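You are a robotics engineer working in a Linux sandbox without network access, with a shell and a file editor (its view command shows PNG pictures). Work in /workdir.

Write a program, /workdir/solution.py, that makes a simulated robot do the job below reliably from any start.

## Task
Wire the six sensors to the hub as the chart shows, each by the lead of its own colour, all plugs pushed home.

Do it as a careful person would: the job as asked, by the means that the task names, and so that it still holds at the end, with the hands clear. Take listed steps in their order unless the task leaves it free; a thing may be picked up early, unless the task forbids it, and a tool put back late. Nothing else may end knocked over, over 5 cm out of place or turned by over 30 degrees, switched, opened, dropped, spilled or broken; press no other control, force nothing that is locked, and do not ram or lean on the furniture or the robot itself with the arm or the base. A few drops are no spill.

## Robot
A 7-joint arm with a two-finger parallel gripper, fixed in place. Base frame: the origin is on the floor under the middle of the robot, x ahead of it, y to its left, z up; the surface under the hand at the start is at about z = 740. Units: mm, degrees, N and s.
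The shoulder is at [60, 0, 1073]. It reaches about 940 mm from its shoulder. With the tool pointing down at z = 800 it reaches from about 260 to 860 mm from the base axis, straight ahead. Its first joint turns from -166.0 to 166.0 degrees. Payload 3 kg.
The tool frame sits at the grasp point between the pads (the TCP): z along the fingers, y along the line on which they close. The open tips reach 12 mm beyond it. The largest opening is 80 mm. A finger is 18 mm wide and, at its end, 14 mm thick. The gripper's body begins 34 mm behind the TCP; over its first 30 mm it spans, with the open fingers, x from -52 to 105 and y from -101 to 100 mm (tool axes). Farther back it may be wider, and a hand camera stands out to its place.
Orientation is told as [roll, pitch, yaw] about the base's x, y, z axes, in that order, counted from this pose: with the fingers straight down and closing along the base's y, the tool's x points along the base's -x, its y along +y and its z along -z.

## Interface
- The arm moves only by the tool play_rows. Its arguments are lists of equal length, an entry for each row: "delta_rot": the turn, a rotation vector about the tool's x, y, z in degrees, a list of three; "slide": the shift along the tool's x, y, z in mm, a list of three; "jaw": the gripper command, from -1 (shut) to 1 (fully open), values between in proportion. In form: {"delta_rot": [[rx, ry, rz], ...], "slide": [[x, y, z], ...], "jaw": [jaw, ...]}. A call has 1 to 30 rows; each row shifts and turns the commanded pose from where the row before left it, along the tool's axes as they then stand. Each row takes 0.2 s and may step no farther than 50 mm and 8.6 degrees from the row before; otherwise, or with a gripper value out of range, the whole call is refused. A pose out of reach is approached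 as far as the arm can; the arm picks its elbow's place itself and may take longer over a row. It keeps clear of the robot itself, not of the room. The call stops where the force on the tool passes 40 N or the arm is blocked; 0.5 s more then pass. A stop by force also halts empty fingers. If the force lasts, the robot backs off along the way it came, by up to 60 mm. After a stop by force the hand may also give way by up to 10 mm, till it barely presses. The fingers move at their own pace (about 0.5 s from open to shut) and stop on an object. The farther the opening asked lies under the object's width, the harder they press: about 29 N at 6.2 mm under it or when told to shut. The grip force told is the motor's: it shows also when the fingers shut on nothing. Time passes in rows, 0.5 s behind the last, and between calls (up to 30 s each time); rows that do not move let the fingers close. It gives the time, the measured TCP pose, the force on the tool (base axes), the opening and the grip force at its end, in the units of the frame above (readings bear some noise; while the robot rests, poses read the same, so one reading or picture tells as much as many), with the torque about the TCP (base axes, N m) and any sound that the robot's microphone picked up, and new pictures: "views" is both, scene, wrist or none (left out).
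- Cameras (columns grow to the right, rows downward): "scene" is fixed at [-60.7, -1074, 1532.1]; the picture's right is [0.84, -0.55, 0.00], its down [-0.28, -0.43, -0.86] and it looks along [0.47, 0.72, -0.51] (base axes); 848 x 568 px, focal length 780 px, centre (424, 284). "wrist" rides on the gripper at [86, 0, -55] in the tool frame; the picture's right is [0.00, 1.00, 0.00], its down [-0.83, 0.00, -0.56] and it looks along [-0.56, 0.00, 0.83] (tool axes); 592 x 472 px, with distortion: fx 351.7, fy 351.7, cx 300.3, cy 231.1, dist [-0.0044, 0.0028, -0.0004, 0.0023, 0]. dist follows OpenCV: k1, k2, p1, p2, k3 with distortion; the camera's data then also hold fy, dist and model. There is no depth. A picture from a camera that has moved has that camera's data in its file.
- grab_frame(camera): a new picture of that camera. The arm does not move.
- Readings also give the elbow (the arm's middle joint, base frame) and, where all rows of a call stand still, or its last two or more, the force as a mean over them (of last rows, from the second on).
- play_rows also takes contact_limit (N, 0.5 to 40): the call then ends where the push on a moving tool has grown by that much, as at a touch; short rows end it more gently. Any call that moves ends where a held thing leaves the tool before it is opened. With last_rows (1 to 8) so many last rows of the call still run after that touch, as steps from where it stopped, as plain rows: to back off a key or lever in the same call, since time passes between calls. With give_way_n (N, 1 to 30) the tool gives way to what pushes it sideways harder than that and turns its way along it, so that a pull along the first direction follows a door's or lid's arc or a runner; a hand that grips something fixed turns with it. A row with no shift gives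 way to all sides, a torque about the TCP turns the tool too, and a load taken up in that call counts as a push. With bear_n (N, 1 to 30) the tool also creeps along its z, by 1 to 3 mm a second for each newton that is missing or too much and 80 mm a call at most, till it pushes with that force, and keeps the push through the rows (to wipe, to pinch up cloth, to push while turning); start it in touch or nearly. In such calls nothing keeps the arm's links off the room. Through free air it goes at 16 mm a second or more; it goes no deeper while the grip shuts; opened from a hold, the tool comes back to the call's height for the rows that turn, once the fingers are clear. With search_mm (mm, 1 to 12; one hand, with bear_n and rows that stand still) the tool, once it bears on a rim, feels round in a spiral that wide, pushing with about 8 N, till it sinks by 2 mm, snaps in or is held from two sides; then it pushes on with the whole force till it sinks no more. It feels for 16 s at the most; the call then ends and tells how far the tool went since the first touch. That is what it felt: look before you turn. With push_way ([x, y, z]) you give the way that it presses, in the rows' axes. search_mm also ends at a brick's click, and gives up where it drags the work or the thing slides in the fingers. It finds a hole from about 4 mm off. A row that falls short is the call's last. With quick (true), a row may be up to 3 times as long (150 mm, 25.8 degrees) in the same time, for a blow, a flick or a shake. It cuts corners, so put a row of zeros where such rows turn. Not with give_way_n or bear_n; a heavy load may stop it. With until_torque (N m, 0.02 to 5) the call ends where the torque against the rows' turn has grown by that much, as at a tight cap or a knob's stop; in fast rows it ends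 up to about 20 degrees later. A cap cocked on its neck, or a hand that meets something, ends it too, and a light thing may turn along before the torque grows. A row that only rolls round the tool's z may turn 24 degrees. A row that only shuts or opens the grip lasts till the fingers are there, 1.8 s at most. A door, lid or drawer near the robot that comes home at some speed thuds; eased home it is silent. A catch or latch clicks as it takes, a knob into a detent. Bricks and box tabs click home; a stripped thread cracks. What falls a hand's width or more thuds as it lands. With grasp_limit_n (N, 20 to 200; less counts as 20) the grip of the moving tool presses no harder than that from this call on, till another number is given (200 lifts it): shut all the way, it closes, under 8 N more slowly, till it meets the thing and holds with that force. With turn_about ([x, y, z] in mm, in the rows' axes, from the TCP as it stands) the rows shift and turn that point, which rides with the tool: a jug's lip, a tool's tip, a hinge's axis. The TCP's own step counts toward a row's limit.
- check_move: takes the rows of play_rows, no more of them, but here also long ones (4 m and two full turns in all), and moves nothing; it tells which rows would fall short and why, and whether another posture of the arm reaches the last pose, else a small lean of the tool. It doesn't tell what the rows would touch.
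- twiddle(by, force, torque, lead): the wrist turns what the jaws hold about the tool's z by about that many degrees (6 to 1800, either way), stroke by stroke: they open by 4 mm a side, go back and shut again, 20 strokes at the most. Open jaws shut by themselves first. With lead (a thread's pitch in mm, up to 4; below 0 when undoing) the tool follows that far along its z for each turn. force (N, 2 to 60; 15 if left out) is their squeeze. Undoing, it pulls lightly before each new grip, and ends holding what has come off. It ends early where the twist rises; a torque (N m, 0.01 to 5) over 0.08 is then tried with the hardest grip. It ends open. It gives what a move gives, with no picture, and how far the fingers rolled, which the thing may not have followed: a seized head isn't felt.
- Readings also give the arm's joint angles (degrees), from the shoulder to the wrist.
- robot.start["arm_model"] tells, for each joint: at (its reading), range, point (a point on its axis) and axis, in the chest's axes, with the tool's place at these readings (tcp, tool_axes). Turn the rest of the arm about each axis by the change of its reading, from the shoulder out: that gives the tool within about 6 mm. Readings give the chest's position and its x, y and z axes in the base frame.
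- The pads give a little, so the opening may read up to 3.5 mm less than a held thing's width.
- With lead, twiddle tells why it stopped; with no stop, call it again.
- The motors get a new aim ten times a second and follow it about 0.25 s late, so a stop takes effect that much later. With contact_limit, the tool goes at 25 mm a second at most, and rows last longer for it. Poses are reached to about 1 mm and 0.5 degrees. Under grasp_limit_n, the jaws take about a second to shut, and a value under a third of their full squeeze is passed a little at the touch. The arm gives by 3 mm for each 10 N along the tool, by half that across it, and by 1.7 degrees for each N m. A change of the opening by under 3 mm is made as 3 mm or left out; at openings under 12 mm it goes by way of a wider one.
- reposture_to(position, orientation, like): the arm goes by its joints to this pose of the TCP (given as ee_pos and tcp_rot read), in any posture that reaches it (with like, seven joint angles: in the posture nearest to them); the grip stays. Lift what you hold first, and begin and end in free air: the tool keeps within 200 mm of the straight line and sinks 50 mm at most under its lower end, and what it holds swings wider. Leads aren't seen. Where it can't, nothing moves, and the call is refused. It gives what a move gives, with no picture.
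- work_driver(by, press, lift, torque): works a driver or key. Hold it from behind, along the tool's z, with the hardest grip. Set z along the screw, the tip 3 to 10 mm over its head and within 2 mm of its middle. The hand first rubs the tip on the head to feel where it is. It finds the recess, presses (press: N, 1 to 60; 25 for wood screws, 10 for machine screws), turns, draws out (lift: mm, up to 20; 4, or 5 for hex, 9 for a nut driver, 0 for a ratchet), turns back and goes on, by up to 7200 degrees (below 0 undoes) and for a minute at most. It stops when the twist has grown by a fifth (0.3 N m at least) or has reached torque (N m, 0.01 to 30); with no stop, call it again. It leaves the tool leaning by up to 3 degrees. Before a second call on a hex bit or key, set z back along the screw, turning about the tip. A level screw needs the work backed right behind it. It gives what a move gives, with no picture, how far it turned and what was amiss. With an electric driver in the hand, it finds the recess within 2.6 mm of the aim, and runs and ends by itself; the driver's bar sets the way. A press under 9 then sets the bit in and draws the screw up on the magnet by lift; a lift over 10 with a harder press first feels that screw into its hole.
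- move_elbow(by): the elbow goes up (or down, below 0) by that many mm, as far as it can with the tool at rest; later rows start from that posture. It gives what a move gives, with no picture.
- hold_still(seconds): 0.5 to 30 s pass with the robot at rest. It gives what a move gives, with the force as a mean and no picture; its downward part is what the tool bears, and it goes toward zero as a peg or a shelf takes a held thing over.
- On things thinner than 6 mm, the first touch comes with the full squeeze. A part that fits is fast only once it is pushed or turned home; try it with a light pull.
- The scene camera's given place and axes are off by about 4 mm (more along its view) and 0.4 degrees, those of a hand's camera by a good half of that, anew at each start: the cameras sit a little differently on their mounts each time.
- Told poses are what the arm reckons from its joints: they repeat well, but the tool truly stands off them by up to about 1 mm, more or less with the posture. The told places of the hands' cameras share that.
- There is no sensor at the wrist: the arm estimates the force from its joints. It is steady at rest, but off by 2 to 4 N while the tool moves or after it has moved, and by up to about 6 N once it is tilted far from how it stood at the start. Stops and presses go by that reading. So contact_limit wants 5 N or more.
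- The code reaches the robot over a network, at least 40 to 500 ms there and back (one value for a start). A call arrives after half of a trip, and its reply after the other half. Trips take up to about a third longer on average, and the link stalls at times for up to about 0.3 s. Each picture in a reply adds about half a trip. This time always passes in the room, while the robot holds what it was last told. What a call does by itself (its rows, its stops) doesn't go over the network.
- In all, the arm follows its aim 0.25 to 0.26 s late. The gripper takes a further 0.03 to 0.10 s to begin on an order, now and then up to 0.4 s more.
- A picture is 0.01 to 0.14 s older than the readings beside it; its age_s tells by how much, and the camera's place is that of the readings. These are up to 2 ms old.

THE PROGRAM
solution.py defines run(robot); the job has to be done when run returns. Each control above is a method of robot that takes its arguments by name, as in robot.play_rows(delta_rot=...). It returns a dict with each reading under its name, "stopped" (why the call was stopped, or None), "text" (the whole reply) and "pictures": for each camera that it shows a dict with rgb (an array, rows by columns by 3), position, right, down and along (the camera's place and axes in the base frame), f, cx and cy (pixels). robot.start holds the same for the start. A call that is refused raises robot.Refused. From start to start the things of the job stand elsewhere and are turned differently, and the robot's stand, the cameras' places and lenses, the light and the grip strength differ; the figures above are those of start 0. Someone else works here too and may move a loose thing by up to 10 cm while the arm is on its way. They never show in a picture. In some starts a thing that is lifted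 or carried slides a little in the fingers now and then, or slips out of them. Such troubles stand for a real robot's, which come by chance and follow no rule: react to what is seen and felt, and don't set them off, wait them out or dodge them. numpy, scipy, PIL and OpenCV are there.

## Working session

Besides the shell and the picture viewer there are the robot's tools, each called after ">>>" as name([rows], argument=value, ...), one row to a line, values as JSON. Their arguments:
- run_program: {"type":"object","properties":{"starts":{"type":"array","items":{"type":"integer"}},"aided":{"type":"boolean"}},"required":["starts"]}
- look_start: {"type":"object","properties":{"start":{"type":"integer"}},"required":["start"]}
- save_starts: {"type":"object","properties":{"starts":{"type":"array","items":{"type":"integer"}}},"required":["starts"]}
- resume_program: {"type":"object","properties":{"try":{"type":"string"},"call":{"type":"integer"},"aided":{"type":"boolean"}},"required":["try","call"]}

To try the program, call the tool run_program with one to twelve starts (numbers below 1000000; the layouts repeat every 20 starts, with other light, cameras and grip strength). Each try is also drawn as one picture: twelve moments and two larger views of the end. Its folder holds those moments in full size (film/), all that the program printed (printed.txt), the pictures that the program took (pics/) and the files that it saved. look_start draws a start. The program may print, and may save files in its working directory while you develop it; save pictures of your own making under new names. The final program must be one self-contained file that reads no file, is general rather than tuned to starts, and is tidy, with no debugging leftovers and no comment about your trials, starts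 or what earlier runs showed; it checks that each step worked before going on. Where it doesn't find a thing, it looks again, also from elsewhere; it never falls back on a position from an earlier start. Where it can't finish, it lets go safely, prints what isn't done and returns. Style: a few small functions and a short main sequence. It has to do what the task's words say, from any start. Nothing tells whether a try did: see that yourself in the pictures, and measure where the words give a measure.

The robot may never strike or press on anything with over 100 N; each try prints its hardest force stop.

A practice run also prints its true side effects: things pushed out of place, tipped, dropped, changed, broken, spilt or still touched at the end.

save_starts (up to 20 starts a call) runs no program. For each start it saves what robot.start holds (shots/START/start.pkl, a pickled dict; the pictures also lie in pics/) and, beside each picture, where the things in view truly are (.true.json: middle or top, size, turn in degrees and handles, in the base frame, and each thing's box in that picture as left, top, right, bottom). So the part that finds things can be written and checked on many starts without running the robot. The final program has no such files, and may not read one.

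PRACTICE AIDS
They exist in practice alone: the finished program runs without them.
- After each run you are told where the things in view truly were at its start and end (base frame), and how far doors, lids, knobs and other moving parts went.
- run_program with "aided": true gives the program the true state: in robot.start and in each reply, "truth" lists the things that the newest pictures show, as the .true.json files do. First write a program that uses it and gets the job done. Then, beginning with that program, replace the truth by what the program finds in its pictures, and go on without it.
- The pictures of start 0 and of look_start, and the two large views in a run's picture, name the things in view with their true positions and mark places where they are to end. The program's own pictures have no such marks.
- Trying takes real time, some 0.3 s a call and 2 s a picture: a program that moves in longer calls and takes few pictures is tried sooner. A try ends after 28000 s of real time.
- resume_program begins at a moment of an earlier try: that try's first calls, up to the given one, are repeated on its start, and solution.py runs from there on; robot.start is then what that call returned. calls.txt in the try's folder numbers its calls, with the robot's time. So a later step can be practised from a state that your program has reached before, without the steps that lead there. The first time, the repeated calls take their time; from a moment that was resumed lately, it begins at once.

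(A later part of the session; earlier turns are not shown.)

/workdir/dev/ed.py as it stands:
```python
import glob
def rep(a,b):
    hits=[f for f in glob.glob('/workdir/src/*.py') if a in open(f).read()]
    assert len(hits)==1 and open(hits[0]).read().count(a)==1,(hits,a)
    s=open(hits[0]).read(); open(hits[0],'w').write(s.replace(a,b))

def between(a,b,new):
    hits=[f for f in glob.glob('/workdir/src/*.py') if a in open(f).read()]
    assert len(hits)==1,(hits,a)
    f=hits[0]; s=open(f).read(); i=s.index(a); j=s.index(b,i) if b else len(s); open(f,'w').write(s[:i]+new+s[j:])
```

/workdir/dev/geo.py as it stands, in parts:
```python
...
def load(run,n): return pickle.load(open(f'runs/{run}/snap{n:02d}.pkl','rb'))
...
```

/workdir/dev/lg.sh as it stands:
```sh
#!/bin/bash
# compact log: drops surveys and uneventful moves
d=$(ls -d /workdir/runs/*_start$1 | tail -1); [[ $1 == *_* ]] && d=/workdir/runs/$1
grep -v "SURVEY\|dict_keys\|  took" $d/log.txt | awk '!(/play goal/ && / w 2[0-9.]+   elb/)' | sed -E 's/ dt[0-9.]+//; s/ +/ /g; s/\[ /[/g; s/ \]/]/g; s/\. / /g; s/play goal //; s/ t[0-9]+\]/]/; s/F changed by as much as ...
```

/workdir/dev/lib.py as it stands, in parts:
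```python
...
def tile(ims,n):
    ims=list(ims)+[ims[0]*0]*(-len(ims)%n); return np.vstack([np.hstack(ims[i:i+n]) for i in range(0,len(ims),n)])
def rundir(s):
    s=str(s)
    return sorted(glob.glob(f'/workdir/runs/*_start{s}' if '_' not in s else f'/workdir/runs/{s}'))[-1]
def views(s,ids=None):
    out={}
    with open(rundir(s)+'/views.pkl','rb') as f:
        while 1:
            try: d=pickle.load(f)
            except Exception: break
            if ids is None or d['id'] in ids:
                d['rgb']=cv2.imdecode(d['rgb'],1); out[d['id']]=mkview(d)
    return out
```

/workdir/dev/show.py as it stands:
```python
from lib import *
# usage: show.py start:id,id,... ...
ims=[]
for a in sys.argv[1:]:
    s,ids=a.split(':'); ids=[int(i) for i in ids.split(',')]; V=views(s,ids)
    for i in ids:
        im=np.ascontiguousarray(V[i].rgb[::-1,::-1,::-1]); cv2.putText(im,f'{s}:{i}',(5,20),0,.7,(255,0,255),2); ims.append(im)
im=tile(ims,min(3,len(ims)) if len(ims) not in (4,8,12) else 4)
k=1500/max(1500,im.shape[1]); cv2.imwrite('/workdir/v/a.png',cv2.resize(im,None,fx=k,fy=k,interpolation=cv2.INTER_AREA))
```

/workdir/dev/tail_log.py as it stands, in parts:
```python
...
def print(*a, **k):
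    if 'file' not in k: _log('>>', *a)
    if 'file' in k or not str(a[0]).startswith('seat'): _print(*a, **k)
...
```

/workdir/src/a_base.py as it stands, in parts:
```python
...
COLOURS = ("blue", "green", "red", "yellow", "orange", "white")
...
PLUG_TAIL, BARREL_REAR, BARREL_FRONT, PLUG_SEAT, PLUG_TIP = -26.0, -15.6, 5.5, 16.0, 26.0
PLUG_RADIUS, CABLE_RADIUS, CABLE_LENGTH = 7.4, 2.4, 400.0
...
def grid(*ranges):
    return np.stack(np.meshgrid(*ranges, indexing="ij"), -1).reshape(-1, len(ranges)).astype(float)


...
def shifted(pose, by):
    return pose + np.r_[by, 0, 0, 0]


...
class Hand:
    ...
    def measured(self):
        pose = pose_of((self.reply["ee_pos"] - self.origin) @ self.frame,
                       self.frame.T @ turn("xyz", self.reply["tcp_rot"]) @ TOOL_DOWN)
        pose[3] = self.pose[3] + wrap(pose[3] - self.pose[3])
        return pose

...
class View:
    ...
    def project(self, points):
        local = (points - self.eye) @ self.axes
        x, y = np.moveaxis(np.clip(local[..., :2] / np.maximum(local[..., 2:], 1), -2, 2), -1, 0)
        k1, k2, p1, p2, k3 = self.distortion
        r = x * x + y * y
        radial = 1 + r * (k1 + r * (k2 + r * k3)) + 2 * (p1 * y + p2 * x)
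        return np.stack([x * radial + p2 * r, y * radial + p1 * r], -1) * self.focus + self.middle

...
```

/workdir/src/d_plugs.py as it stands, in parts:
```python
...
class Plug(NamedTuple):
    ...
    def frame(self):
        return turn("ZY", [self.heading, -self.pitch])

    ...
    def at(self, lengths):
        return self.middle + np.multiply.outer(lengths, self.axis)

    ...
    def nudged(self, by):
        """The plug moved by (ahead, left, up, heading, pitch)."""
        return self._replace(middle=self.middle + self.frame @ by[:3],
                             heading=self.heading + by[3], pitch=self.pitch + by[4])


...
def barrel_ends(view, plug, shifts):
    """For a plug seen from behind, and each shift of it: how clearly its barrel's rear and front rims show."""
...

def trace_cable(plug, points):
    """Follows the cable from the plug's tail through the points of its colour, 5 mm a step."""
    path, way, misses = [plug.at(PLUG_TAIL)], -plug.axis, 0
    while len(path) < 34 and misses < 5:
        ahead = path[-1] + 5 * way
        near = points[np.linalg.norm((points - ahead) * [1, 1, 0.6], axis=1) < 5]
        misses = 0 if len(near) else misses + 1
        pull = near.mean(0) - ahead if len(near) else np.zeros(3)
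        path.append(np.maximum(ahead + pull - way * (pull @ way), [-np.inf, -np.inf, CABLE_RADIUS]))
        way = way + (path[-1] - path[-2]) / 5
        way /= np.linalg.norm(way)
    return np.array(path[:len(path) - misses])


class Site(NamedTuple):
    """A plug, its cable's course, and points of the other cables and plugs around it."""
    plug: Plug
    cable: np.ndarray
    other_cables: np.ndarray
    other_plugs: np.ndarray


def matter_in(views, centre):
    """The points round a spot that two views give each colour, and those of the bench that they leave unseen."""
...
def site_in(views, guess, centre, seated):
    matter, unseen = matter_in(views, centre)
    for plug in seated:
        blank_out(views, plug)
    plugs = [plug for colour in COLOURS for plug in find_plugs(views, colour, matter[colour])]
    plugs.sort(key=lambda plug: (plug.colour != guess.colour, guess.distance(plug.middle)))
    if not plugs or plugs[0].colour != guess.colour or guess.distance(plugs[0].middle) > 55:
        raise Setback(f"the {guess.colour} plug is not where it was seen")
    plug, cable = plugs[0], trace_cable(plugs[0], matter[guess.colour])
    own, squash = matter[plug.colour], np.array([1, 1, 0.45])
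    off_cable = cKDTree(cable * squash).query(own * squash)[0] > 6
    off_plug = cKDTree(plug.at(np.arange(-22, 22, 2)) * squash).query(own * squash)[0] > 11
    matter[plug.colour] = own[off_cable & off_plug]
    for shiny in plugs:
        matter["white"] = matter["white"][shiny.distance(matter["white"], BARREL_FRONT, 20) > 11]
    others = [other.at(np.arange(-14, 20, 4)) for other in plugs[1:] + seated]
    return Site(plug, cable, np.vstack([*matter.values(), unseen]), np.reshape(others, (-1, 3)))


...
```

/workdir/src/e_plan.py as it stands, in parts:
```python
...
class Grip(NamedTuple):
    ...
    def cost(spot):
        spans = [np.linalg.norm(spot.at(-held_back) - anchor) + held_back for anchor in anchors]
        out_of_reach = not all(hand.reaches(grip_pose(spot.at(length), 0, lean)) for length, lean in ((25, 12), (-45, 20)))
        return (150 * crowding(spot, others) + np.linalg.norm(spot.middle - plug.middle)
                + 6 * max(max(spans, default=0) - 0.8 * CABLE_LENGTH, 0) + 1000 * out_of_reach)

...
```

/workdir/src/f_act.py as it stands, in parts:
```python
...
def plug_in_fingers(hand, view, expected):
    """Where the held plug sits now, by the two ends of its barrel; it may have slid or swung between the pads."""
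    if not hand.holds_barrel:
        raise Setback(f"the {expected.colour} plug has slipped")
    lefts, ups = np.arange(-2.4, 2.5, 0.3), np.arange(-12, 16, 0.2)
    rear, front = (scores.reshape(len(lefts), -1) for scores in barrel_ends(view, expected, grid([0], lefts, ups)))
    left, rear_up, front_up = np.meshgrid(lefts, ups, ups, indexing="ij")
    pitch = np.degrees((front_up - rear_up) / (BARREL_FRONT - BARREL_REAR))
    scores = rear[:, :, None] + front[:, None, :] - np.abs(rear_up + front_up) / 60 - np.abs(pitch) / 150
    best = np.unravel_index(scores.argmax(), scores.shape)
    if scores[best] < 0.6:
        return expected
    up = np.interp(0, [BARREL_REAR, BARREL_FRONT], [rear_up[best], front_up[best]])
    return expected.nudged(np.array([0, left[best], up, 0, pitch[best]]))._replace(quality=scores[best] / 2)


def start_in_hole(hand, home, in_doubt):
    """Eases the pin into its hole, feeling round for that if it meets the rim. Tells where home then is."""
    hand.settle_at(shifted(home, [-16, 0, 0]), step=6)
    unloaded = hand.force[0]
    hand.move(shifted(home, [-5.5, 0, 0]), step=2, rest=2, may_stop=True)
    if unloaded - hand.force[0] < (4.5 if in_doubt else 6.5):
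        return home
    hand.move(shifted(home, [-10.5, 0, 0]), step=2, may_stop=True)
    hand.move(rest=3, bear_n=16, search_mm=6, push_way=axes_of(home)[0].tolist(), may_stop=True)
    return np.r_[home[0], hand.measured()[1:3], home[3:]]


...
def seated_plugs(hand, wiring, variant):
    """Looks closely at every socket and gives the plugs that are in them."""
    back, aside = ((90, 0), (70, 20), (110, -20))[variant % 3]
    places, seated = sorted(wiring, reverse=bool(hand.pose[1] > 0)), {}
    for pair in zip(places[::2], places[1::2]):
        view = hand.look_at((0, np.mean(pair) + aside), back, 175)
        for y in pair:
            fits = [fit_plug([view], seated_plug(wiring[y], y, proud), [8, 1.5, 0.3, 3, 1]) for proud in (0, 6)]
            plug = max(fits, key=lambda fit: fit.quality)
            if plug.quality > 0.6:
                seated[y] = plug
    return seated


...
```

View /workdir/v/a.png

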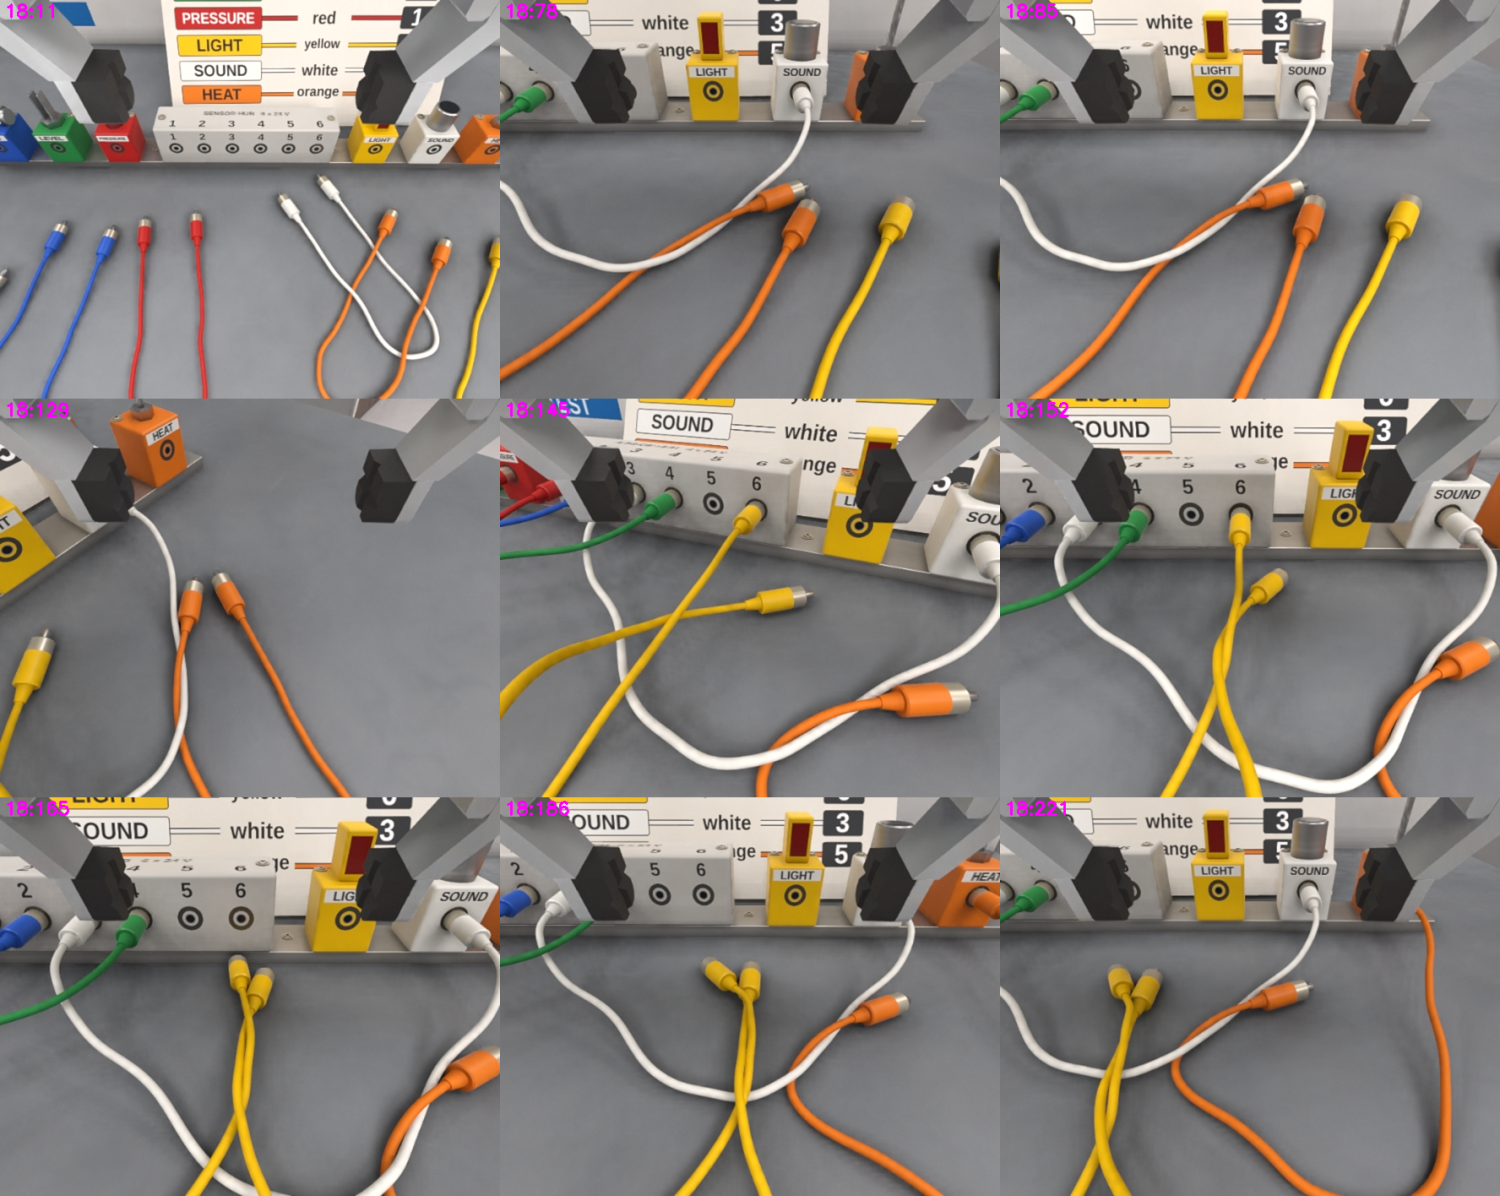

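```bash
cd /workdir && cat > dev/t14.py <<'E'
import re,glob,sys,numpy as np
rows=[]
for d in sorted(sum([glob.glob(f'/workdir/runs/{r}_start*') for r in sys.argv[1:]],[])):
    L=open(d+'/log.txt').read(); J=[]
    for b in L.split('JOB')[1:]:
        m=re.search(r'site v(\d+) dt\S+ (\w+)\[(.*?)\] h(\S+).*\n.*grip dt\S+ cost(\S+) \[(.*?)\] \d+ (\w+)',b)
        if not m: continue
        w=re.search(r'took v\d+ w (\S+)',b); l=re.search(r'LAID \w+ \[(.*?)\]',b)
        J.append(dict(v=m[1],c=m[2],p=np.array(m[3].split(),float),h=float(m[4]),cost=float(m[5]),g=np.array(m[6].split(),float),plug=m[7]=='True',y=re.search(r'-> (\S+)',b)[1],w=w and float(w[1]),laid=l and np.array(l[1].split(),float),home='HOME' in b,pop=' pop' in b,err=re.search(r'>> Trying again: (.*)',b)))
    for i,j in enumerate(J):
        j['run']=d.split('/')[-1]; j['next']=next((k for k in J[i+1:] if k['y']==j['y']),None); rows.append(j)
S=[j for j in rows if not j['plug'] and j['laid'] is not None and j['next']]
for j in sorted(S,key=lambda j:np.linalg.norm((j['p']-j['g'][:3])[:2])):
    j['L']=np.linalg.norm((j['p']-j['g'][:3])[:2])
for lo,hi in((0,25),(25,50),(50,75),(75,105),(105,300)):
    T=[j for j in S if lo<=j['L']<hi]
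    print(lo,hi,len(T),'next plug grip',sum(j['next']['plug'] for j in T),'home',sum(j['next']['home'] for j in T),'pop',sum(j['pop'] for j in T),'moved',sorted(int(np.linalg.norm(j['next']['p']-j['p'])) for j in T),'w>4',sum(j['w']>4 for j in T))
P=[j for j in rows if j['plug']]
for lo,hi in((0,2),(2,5),(5,10),(10,15),(15,20),(20,300)):
    T=[j for j in P if lo<=j['cost']<hi]
    print('cost',lo,hi,len(T),'home',sum(j['home'] for j in T),'pop',sum(j['pop'] for j in T),[j['err'][1][-18:] for j in T if j['err'] and not j['home']])
E
python3 dev/t14.py 013; for s in 4 7 9 12 14 16 18 19 22 30 33 37; do dev/lg.sh $s 170 | awk -v s=$s '/held/{h=$0; sub(/.*held /,"",h); sub(/\[[^]]*\]/,"",h); sub(/\] h[-0-9.]+ p[-0-9.]+/,"]",h); n=0; f=""} /\] off/{ if(!n++) {f=$0; sub(/.*F \[/,"F[",f); sub(/\].*/,"]",f)} } /SEARCH/{if(p)print p; x=$0; sub(/.*SEARCH/,"S",x); p=s" "h" "f" "x; next} /HOME|held|LAID/{if(p)print p" => "$2; p=""}'; done
```

```text
0 25 7 next plug grip 4 home 4 pop 0 moved [15, 23, 37, 43, 57, 82, 150] w>4 7
25 50 17 next plug grip 8 home 8 pop 1 moved [1, 21, 22, 27, 36, 36, 40, 41, 44, 53, 56, 58, 63, 65, 84, 84, 90] w>4 0
50 75 22 next plug grip 20 home 18 pop 0 moved [25, 25, 32, 32, 35, 36, 37, 40, 41, 50, 59, 62, 67, 70, 72, 75, 95, 103, 107, 122, 155, 255] w>4 1
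75 105 7 next plug grip 5 home 4 pop 1 moved [14, 24, 33, 33, 45, 61, 173] w>4 2
105 300 16 next plug grip 10 home 6 pop 1 moved [1, 2, 2, 5, 17, 20, 24, 36, 41, 41, 52, 82, 98, 99, 128, 352] w>4 1
cost 0 2 97 home 92 pop 0 ['ew in the fingers.', 'ew in the fingers.', 'ew in the fingers.', 'ew in the fingers.', 'ew in the fingers.']
cost 2 5 19 home 18 pop 0 ['t caught squarely.']
cost 5 10 24 home 24 pop 0 []
cost 10 15 8 home 7 pop 1 ['t caught squarely.']
cost 15 20 8 home 4 pop 2 ['t caught squarely.', 'ew in the fingers.', 'ew in the fingers.', 'ew in the fingers.']
cost 20 300 7 home 4 pop 1 ['e the orange plug.', 'ide the blue plug.', 't caught squarely.']
4 v41 red h-0.2 p2.8 q0.88 exp d [0 -0 -0.5] TRUE d[-0 -0.1 -1.2] h-1 t92 w 13.8 F[-8.5 -0.4 2.7] S [0.4 2.2] -4.9 => HOME
4 from two sides; the c snap elb 1267 F[-1.2 -0.1 -0.4] S [-0.2 1.] 0.6 => HOME
4 from two sides; the c snap elb 121 F[-0.7 -1 -1.4] S [-0.4 -0.5] -1.7 => HOME
4 from two sides; the c elb 1116  F[-5 -0.6 -0.5] S [1.7 -6.3] -6.5 => held
7 from two sides; the c elb 1141  F[-3 0.4 -1.] S [-0.7 4.1] -4.7 => HOME
9 v93 orange h0.0 p-0.0 q0.75 exp d [-0 0.3 -4.] w 13.7 F[-10.6 0.7 0.3] S [1.3 -2.2] -5.4 => held
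9 from two sides; the c elb 1237  F[-3.2 1.3 -2.] S [-0.1 4.8] -2.2 => HOME
9 v139 red h0.2 p5.0 q0.63 exp d [-0 0.3 -0.1] TRUE d[0.5 0.3 -0.8] h-0 t91 w 14.0 F[-7.6 -0.4 0.4] S [0 4.6] -3.0 => held
9 from two sides; the c snap elb 12 F[-2.5 0.4 -2.2] S [0.4 -0.4] 0.2 => HOME
9 from two sides; the c elb 127 F[-2.9 -0.8 -3.1] S [1.9 1.4] -6.3 => HOME
9 from two sides; the c snap elb 1276  F[-3.5 0.1 -3.1] S [0.8 1.3] 0.3 => HOME
14 from two sides; the c snap elb 1190  F[0 1 0.9] S [0.7 -2.7] 1.4 => HOME
14 from two sides; the c snap elb 11 F[1.5 -0.5 -1.8] S [-0.4 -1.3] -0.6 => HOME
16 from two sides; the c elb 1070  F[-2.1 0.2 0.6] S [-2.5 2.1] -2.9 => HOME
16 v131 green h-0.1 p-0.8 q0.77 exp d [-0 0.9 0.3] TRUE d[0.9 1.1 -0.5] h-0 t89 w 13.9 F[0.5 0.4 1.4] S [-1.2 5.2] -4.4 => held
16 from two sides; the c snap elb F[-1.3 -0.7 0.3] S [0.3 -0.5] 0.4 => HOME
18 v33 white h-0.0 p0.0 q0.67 exp d [0 0.6 0.2] TRUE d[0.1 1.6 -0.] h0 t90 w 13.7 F[-7.8 1.4 1.7] S [0.2 -0.3] -4.7 => HOME
18 from two sides; the c elb 1281  F[-0 3.1 -0.1] S [-1 1.9] -2.5 => HOME
18 from two sides; the c snap elb 1229 F[-3.7 1 1.4] S [0 1.3] -1.4 => HOME
18 v441 yellow h-0.2 p4.8 q0.51 exp d [0 0.6 0.5] TRUE d[2.9 0.8 -0.8] h-14 t98 w 13.7 F[-16.1 2 3.4] S [1.4 1.] -9.4 => held
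18 from two sides; the c elb 1268  F[-4.2 0.3 -0.3] S [-1 0.1] -2.9 => HOME
18 from two sides; the c snap elb 1281 F[-1.6 1.7 0.6] S [1.3 1.2] -0.6 => HOME
19 from two sides; the c snap elb 1268  F[-0 1.8 1.6] S [0.2 1.8] -0.3 => HOME
19 from two sides; the c snap elb 11 F[-0.8 3.6 -1.1] S [0.2 1.2] 0.8 => HOME
22 from two sides; the c snap elb F[-1.9 -1.8 2.7] S [-0.3 3.7] 0.6 => HOME
22 v104 yellow h0.2 p2.9 q0.82 exp d [0 -0.6 -0.5] TRUE d[0.1 -1.9 -0.5] h-12 t92 w 13.9 F[-8.8 0.4 5.1] S [-0.5 1.9] -2.7 => HOME
30 from two sides; the c snap elb 1143 F[-3.5 0.4 0.2] S [0.3 1.3] 0.4 => HOME
30 from two sides; the c snap elb 1245  F[-4 1.3 1.] S [-0.2 0.5] 0.4 => HOME
30 from two sides; the c elb 1244 [-4.2,  F[-2.1 0.9 -0.2] S [2 2.1] -4.3 => HOME
33 from two sides; the c elb 1225  F[-6.8 1 5.3] S [0.8 1.] -7.0 => HOME
33 from two sides; the c snap elb 10 F[0.1 0.6 2.2] S [0.5 0.3] 0.4 => HOME
37 from two sides; the c elb 1108  F[-2.8 -0.6 0.] S [-0.1 2.3] -5.0 => HOME
37 from two sides; the c snap elb 12 F[-0.4 -1.7 0.1] S [-0.6 1.1] 0.1 => HOME
37 from two sides; the c snap elb 1203  F[-2.3 -0.3 0.6] S [1 1.1] 0.1 => HOME
```

```bash
cd /workdir && grep -E "^\[(37[2-9]|38[0-9]) " runs/013_start9/log.txt | sed -E 's/ +/ /g' | cut -c1-200; id=$(grep -E "^\[375 .*site v" runs/013_start9/log.txt | sed -E 's/.*site v([0-9]+).*/\1/'); python3 dev/show.py 9:$id,$((id+1)),$((id+3)),$((id+4)),$((id+5)),$((id+8))
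```

```text
[372 t1129] SURVEY v174 dt1.2 b57(-85,128,-28) r175(-34,147,-26)
[372 t1129] JOB dt0.0 red[-34.5 147.4 7.4] h-25.8 p-0.1 q1.00 -> 175
[375 t1139] site v175 dt3.4 red[-36.7 149. 10.1] h-25.9 p-9.7 q1.00 TRUE d[0.2 1.2 0. ] h-22 t81 19 4836 99
[375 t1139] grip dt0.6 cost19.0 [-72.6 166.6 20.7 1.3 -8. 0. ] 26 False [8. 0.2 1.5]
[377 t1151] play goal [-72.6 166.6 20.7 1.3 -8. 0. ] off [ 0.2 0.1 -0.1 0.1 -0. -0.1] F [-0.3 1.1 -3.4] w 25.7 elb 1198 
[379 t1154] took v178 w 3.1
[380 t1158] play goal [-126.5 217.6 78. 0. -8.1 0. ] off [14.2 -9.2 0.8 0.1 0.6 -0.1] F [ 1.3 -0.7 -3.9] w 3.1 row 18: F changed by as much as was asked; t elb 1246 
[381 t1162] play goal [-103.7 195.8 18.1 0.5 -7.7 -0.1] off [-0.6 -0.5 0.3 0. -0.5 0.1] F [-0.7 0.1 -0.1] w 3.1 elb 1209 
[383 t1165] LAID red [-92.2 195.6 103. 0.5 -8. -0. ]
[384 t1168] play goal [-204. 280. 275. 0. 0. 0.] off [ 0.2 -0.5 0.4 -0.2 -0.3 0.1] F [ 0.2 -0.8 -2.4] w 80.0 pop, thud elb 1328 
[386 t1174] SURVEY v181 dt1.0 b57(-84,123,-54) r175(-69,219,63)
[386 t1174] JOB dt0.0 blue[-83.8 122.7 7.4] h-53.7 p-0.1 q0.52 -> 57
[389 t1185] site v182 dt3.0 blue[-83.8 124.9 7.3] h-43.4 p-2.0 q0.63 TRUE d[-0. 0.6 0.8] h-45 t90 30 6292 99
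[389 t1185] grip dt13.4 cost35.8 [-203.1 239.6 15.4 -31.9 20. 0. ] 16 False [-13.6 8.5 1.5]
```

View /workdir/v/a.png

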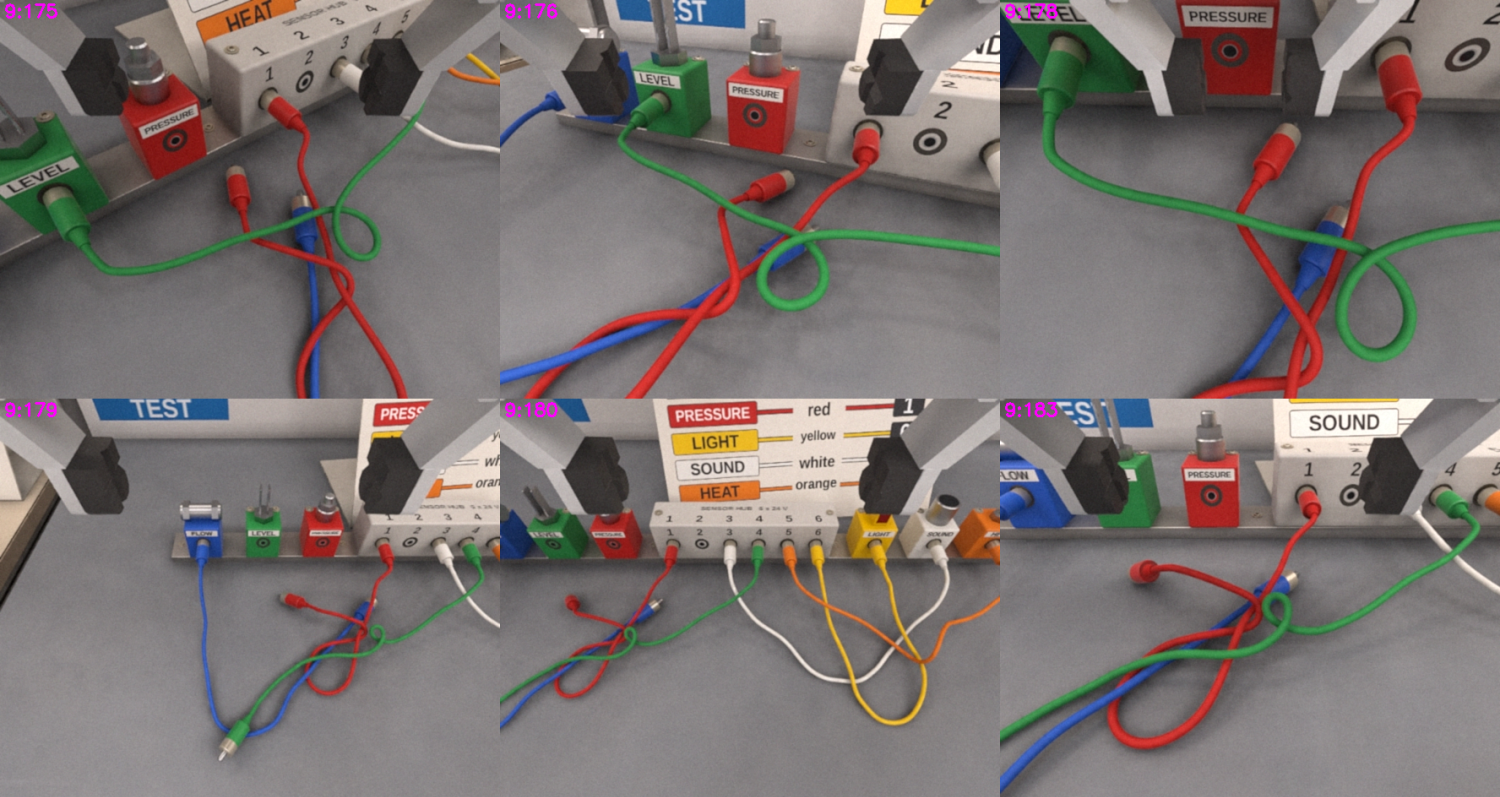

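```bash
cd /workdir && cp -r src v/src_013 && nproc && cat > dev/t15.py <<'E'
# cache of held-plug cases with truth
from lib import *
import re
from multiprocessing import Pool
def one(d):
    r=d.split('/')[-1]; L=open(d+'/log.txt').read(); out=[]
    M=list(re.finditer(r'held v(\d+) dt\S+ (\w+)\[(.*?)\] h(\S+) p(\S+) q(\S+) exp d \[(.*?)\] h(\S+) p(\S+) +TRUE d\[(.*?)\] h(\S+) t(\S+)',L))
    V=views(r,{int(m[1]) for m in M})
    for m in M:
        A=lambda s:np.array(s.split(),float)
        e=Plug(m[2],A(m[3])+A(m[7]),float(m[8]),float(m[9])); t=A(m[3])+A(m[10])
        if np.abs(t-e.middle).max()>20 or m[12]=='None': continue
        lefts, ups = np.arange(-2.4, 2.5, 0.3), np.arange(-12, 16, 0.2)
        v=V[int(m[1])]
        rear, front = (s.reshape(len(lefts), -1) for s in barrel_ends(v, e, grid([0], lefts, ups)))
        out.append(dict(run=r,v=int(m[1]),c=m[2],rear=rear,front=front,d=t-e.middle,p=float(m[12])-90-e.pitch,oz=v.origin[2]-740))
    return out
if __name__=='__main__':
    D=sum(Pool(4).map(one,sorted(glob.glob('/workdir/runs/013_*')+glob.glob('/workdir/runs/009_*'))),[]); pickle.dump(D,open('/workdir/v/held.pkl','wb')); print(len(D))
E
python3 dev/t15.py; cat > dev/t16.py <<'E'
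from lib import *
D=pickle.load(open('/workdir/v/held.pkl','rb'))
lefts, ups = np.arange(-2.4, 2.5, 0.3), np.arange(-12, 16, 0.2)
left, ru, fu = np.meshgrid(lefts, ups, ups, indexing="ij")
pitch = np.degrees((fu - ru) / (BARREL_FRONT - BARREL_REAR)); up=ru+(fu-ru)*15.6/21.1
D=[d for d in D if abs(d['d'][0])<4]
print(len(D),'true tip shift pct',np.percentile([d['d'][2]+d['oz']+26*np.radians(d['p']) for d in D],[0,2,10,50,90,98,100]),'pitch',np.percentile([d['p'] for d in D],[0,2,10,50,90,98,100]))
for name,prior in (('now',np.abs(ru+fu)/60+np.abs(pitch)/150),('x2',np.abs(ru+fu)/30+np.abs(pitch)/75),('sat',np.abs(ru+fu)/60+np.abs(pitch)/150+.3*np.tanh((np.abs(up+26*np.radians(pitch))/5)**2)),('sat5',np.abs(ru+fu)/60+np.abs(pitch)/150+.5*np.tanh((np.abs(up+26*np.radians(pitch))/5)**2)),('lin',np.abs(ru+fu)/60+np.abs(pitch)/40),('exp',100*(np.abs(ru)+np.abs(fu)+np.abs(left)))):
    E=[];bad=[]
    for d in D:
        s=d['rear'][:,:,None]+d['front'][:,None,:]-prior; b=np.unravel_index(s.argmax(),s.shape)
        u,p=(up[b],pitch[b]) if s[b]>.6 else (0,0)
        e=u+26*np.radians(p)-(d['d'][2]+d['oz']+26*np.radians(d['p'])); E.append(e)
        if abs(e)>2.6: bad.append(f"{d['run'][1:3]}_{d['run'][9:]}:{d['v']}{d['c'][0]}{e:.1f}")
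    print(name,np.percentile(E,[2,10,50,90,98]),np.mean(np.abs(E)>1.8).round(2),len(bad),' '.join(bad))
    if name=='now': print({c:np.round(np.percentile([e for e,d in zip(E,D) if d['c']==c] or [0],[10,50,90]),1) for c in COLOURS})
E
python3 dev/t16.py
```

```text
2
276
269 true tip shift pct [-29.   -1.3  -0.5   0.7   2.3   3.4  10.1] pitch [-29.2  -1.6  -0.1   1.6   3.9   7.4  16.8]
now [-1.9 -0.5  0.5  1.7  8.6] 0.12 23 09_1:97y3.5 09_10:32w13.9 09_10:137w45.3 09_10:145w4.8 09_11:49w8.7 09_16:118b2.7 09_18:116y2.6 09_18:125y3.3 09_18:223y2.8 09_3:81w8.9 09_3:89w8.7 09_3:97w7.4 13_14:132w-2.9 13_18:109y2.9 13_18:110y2.8 13_22:96y3.9 13_33:187w8.5 13_37:32w3.0 13_4:103w-8.0 13_4:104w-12.9 13_7:65w3.9 13_9:33w9.3 13_9:124w5.1
{'blue': array([-0.4,  0.4,  1.2]), 'green': array([-0.9,  0.1,  0.8]), 'red': array([-0.2,  0.7,  1.4]), 'yellow': array([-0.3,  0.8,  2.7]), 'orange': array([0., 0., 0.]), 'white': array([-0.4,  0.4,  8.5])}
x2 [-2.  -0.7  0.4  1.3  3.4] 0.1 16 09_1:97y3.3 09_10:32w13.9 09_10:137w29.0 09_10:145w4.8 09_18:116y2.6 09_18:125y2.9 09_18:223y2.8 09_3:81w8.9 13_14:132w-2.9 13_18:109y2.9 13_18:110y2.6 13_22:96y3.5 13_37:32w3.0 13_4:103w-6.0 13_4:104w-12.5 13_9:124w5.1
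sat [-2.1 -0.7  0.3  1.1  2.6] 0.08 8 09_10:137w29.0 09_10:145w4.0 09_18:125y2.7 13_14:132w-2.9 13_18:109y2.9 13_18:110y2.6 13_37:32w2.8 13_4:104w-12.5
sat5 [-2.2 -0.7  0.2  1.   2.4] 0.07 8 09_10:32w3.1 09_10:137w29.0 09_10:145w3.4 09_18:125y2.7 13_14:132w-2.9 13_16:115g-2.7 13_18:109y2.7 13_4:104w-12.5
lin [-2.2 -0.7  0.2  1.1  2.7] 0.09 12 09_10:137w24.0 09_10:145w5.1 09_18:125y2.7 09_3:81w8.3 13_14:132w-3.3 13_18:109y2.7 13_18:110y2.6 13_22:96y2.7 13_37:32w3.0 13_4:103w-2.7 13_4:104w-12.5 13_7:65w3.9
exp [-3.4 -2.3 -0.7  0.5  1.3] 0.19 17 09_1:166r-3.5 09_10:32w3.1 09_10:137w29.0 09_13:73r-3.0 09_15:49r-2.9 09_15:102y-3.6 09_17:56b-3.1 09_18:25w-3.1 09_2:88g-5.9 13_14:109y-3.1 13_14:132w-3.3 13_14:147y-2.9 13_16:115g-3.7 13_18:442y-2.9 13_37:102g-2.9 13_4:104w-10.1 13_9:171g-4.6
```

```bash
cd /workdir && cat > dev/e1.py <<'E'
from ed import *
rep('''    pitch = np.degrees((front_up - rear_up) / (BARREL_FRONT - BARREL_REAR))
    scores = rear[:, :, None] + front[:, None, :] - np.abs(rear_up + front_up) / 60 - np.abs(pitch) / 150
''','''    slope = (front_up - rear_up) / (BARREL_FRONT - BARREL_REAR)
    up, pitch = rear_up - slope * BARREL_REAR, np.degrees(slope)
    surprise = np.abs(rear_up + front_up) / 60 + np.abs(pitch) / 150 + 0.4 * np.tanh(((up + slope * PLUG_TIP) / 5) ** 2)
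    scores = rear[:, :, None] + front[:, None, :] - surprise
''')
rep('''    up = np.interp(0, [BARREL_REAR, BARREL_FRONT], [rear_up[best], front_up[best]])
    return expected.nudged(np.array([0, left[best], up, 0, pitch[best]]))''','''    return expected.nudged(np.array([0, left[best], up[best], 0, pitch[best]]))''')
rep("((90, 0), (70, 20), (110, -20))[variant % 3]","((94, 0), (100, 20), (110, -20))[variant % 3]")
rep('''    return np.r_[home[0], hand.measured()[1:3], home[3:]]
''','''    return shifted(home, (hand.measured() - home)[:3] * [0, 1, 0.6])
''')
between('def trace_cable','class Site','''def trace_cable(plug, points, length):
    """Follows the cable from the plug's tail through the points of its colour, casting about where it is hidden."""
    path, way, reach = [plug.at(PLUG_TAIL)], -plug.axis, 5
    while length > 0 and reach < 55:
        ahead = np.maximum(path[-1] + reach * way * [1, 1, 5 / reach], [-np.inf, -np.inf, CABLE_RADIUS])
        near = points[np.linalg.norm((points - ahead) * [1, 1, 0.6], axis=1) < 2.5 + reach / 2]
        if len(near):
            pull = near.mean(0) - ahead
            path.append(ahead + pull - way * (pull @ way) * (reach == 5))
            step = np.linalg.norm(path[-1] - path[-2])
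            way = way + (path[-1] - path[-2]) / 5
            way, length, reach = way / np.linalg.norm(way), length - max(step, 1), 0
        reach += 5
    return np.array(path)


''')
rep("trace_cable(plugs[0], matter[guess.colour])","trace_cable(plugs[0], matter[guess.colour], 165)")
E
(cd dev; python3 e1.py); cat > dev/t17.py <<'E'
# cache of sites with short traces
from lib import *
import re
from multiprocessing import Pool
def one(d):
    r=d.split('/')[-1]; L=open(d+'/log.txt').read(); out=[]; seen=[]
    for m in re.finditer(r'site v(\d+) dt\S+ (\w+)\[(.*?)\] h(\S+) p(\S+) q(\S+) .*?(\d+) \d+ \d+\n',L):
        p=Plug(m[2],np.array(m[3].split(),float),float(m[4]),float(m[5]))
        if int(m[7])>21 or sum(np.linalg.norm(p.middle-s)<15 for s in seen)>1: continue
        seen.append(p.middle); i=int(m[1]); vs=list(views(r,range(i,i+3)).values())
        out.append((r,i,int(m[7]),tuple(p),matter_in(vs,np.minimum(p.at(-30),[-60,np.inf,0]))[0][p.colour]))
    return out
if __name__=='__main__':
    D=sum(Pool(2).map(one,sorted(glob.glob('/workdir/runs/013_*')),1),[]); pickle.dump(D,open('/workdir/v/short.pkl','wb')); print(len(D))
E
time python3 dev/t17.py; cat > dev/t18.py <<'E'
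from lib import *
D=pickle.load(open('/workdir/v/short.pkl','rb')); ims=[]
D.sort(key=lambda d:d[2])
for k,(r,i,n,p,M) in enumerate(D):
    p=Plug(*p); c=trace_cable(p,M,165); print(r[9:],i,p.colour,n,len(c),round(np.linalg.norm(np.diff(c,axis=0),axis=1).sum()),end=' | ')
    if k<16:
        v=views(r,[i+1])[i+1]; im=v.rgb[:,:,::-1].copy()
        for q in v.project(c).round().astype(int): cv2.circle(im,tuple(q),3,(255,0,255),-1)
        im=np.ascontiguousarray(im[::-1,::-1]); cv2.putText(im,f'{r[9:]}:{i} {p.colour} {n}',(5,22),0,.8,(255,255,0),2); ims.append(im)
im=tile(ims,4); cv2.imwrite('/workdir/v/a.png',cv2.resize(im,None,fx=.65,fy=.65,interpolation=cv2.INTER_AREA))
E
python3 dev/t18.py
```

```text
26
18 708 white 1 27 171 | 18 514 white 2 2 5 | 18 472 orange 3 3 10 | 18 486 orange 3 3 10 | 18 580 orange 3 3 10 | 33 51 red 3 21 167 | 33 64 red 3 22 169 | 33 228 red 3 3 10 | 33 241 red 7 15 90 | 4 99 white 7 7 31 | 18 587 orange 9 24 129 | 9 239 green 9 9 41 | 9 260 green 9 9 42 | 9 253 green 10 9 41 | 18 500 white 11 11 52 | 18 234 orange 13 33 168 | 18 551 white 13 13 63 | 33 37 white 14 25 140 | 16 36 red 15 24 170 | 9 105 yellow 15 29 147 | 18 446 white 16 16 78 | 18 526 white 16 16 110 | 14 128 white 19 17 88 | 9 175 red 19 27 151 | 9 231 red 19 20 101 | 18 185 yellow 20 34 169 | 
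real	0m23.359s
user	0m45.146s
sys	0m1.027s
```

View /workdir/v/a.png

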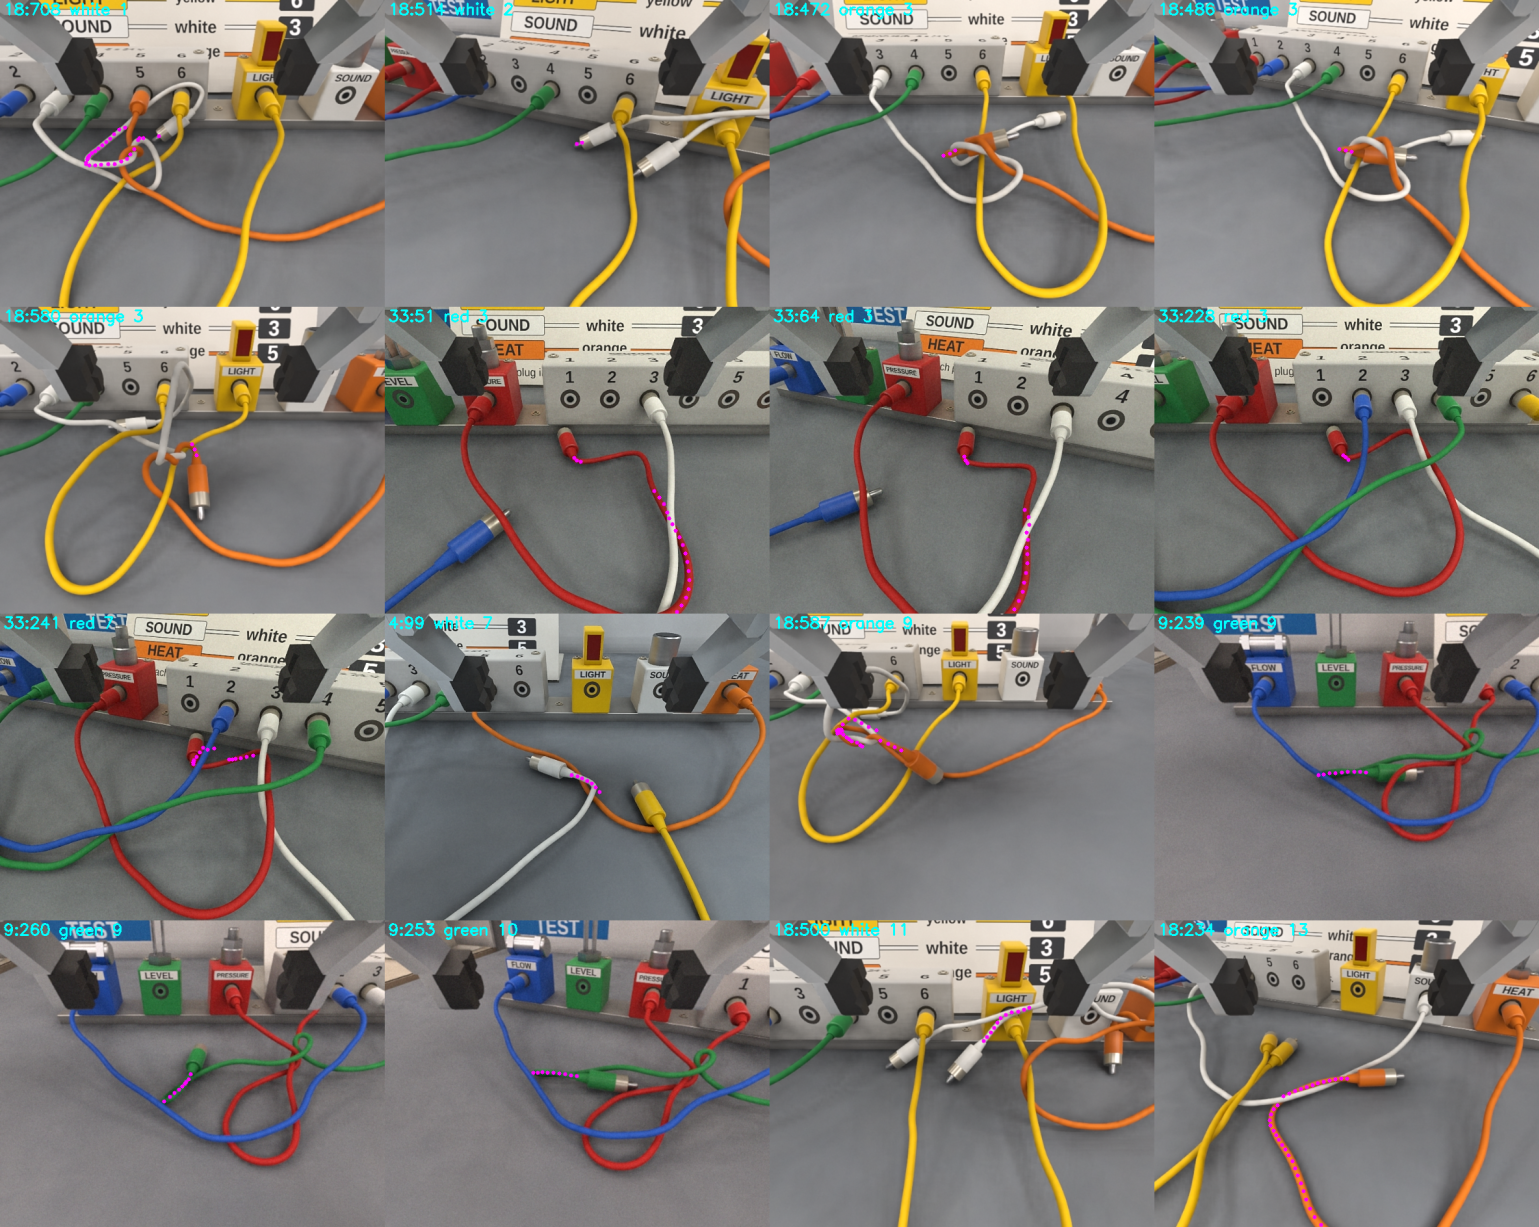

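```bash
cd /workdir && cat > dev/t19.py <<'E'
from lib import *
ims=[]
for s in range(20):
    r=[x for x in sorted(glob.glob(f'/workdir/runs/*_start{s}')) if glob.glob(x+'/views.pkl')][-1].split('/')[-1]
    V=views(r,[0,1,12]); v=max((V[0],V[1]),key=lambda v:v.rgb.shape[1]); w=V[12]; im=v.rgb[:,:,::-1].copy()
    if not hasattr(w,'origin'): continue
    B=lambda p:(w.origin+np.array(p)@w.frame.T)-[0,0,740]
    for x,y,c in((-270,500,(0,255,0)),(-330,600,(0,0,255))):
        cv2.polylines(im,[v.project(B([[0,-y,0],[x,-y,0],[x,y,0],[0,y,0]])).astype(np.int32)],False,c,2)
    cv2.putText(im,str(s),(5,40),0,1.4,(255,0,255),3); ims.append(im)
im=tile(ims,4); cv2.imwrite('/workdir/v/a.png',cv2.resize(im,None,fx=.42,fy=.42,interpolation=cv2.INTER_AREA))
E
python3 dev/t19.py
```

```text
(no output)
```

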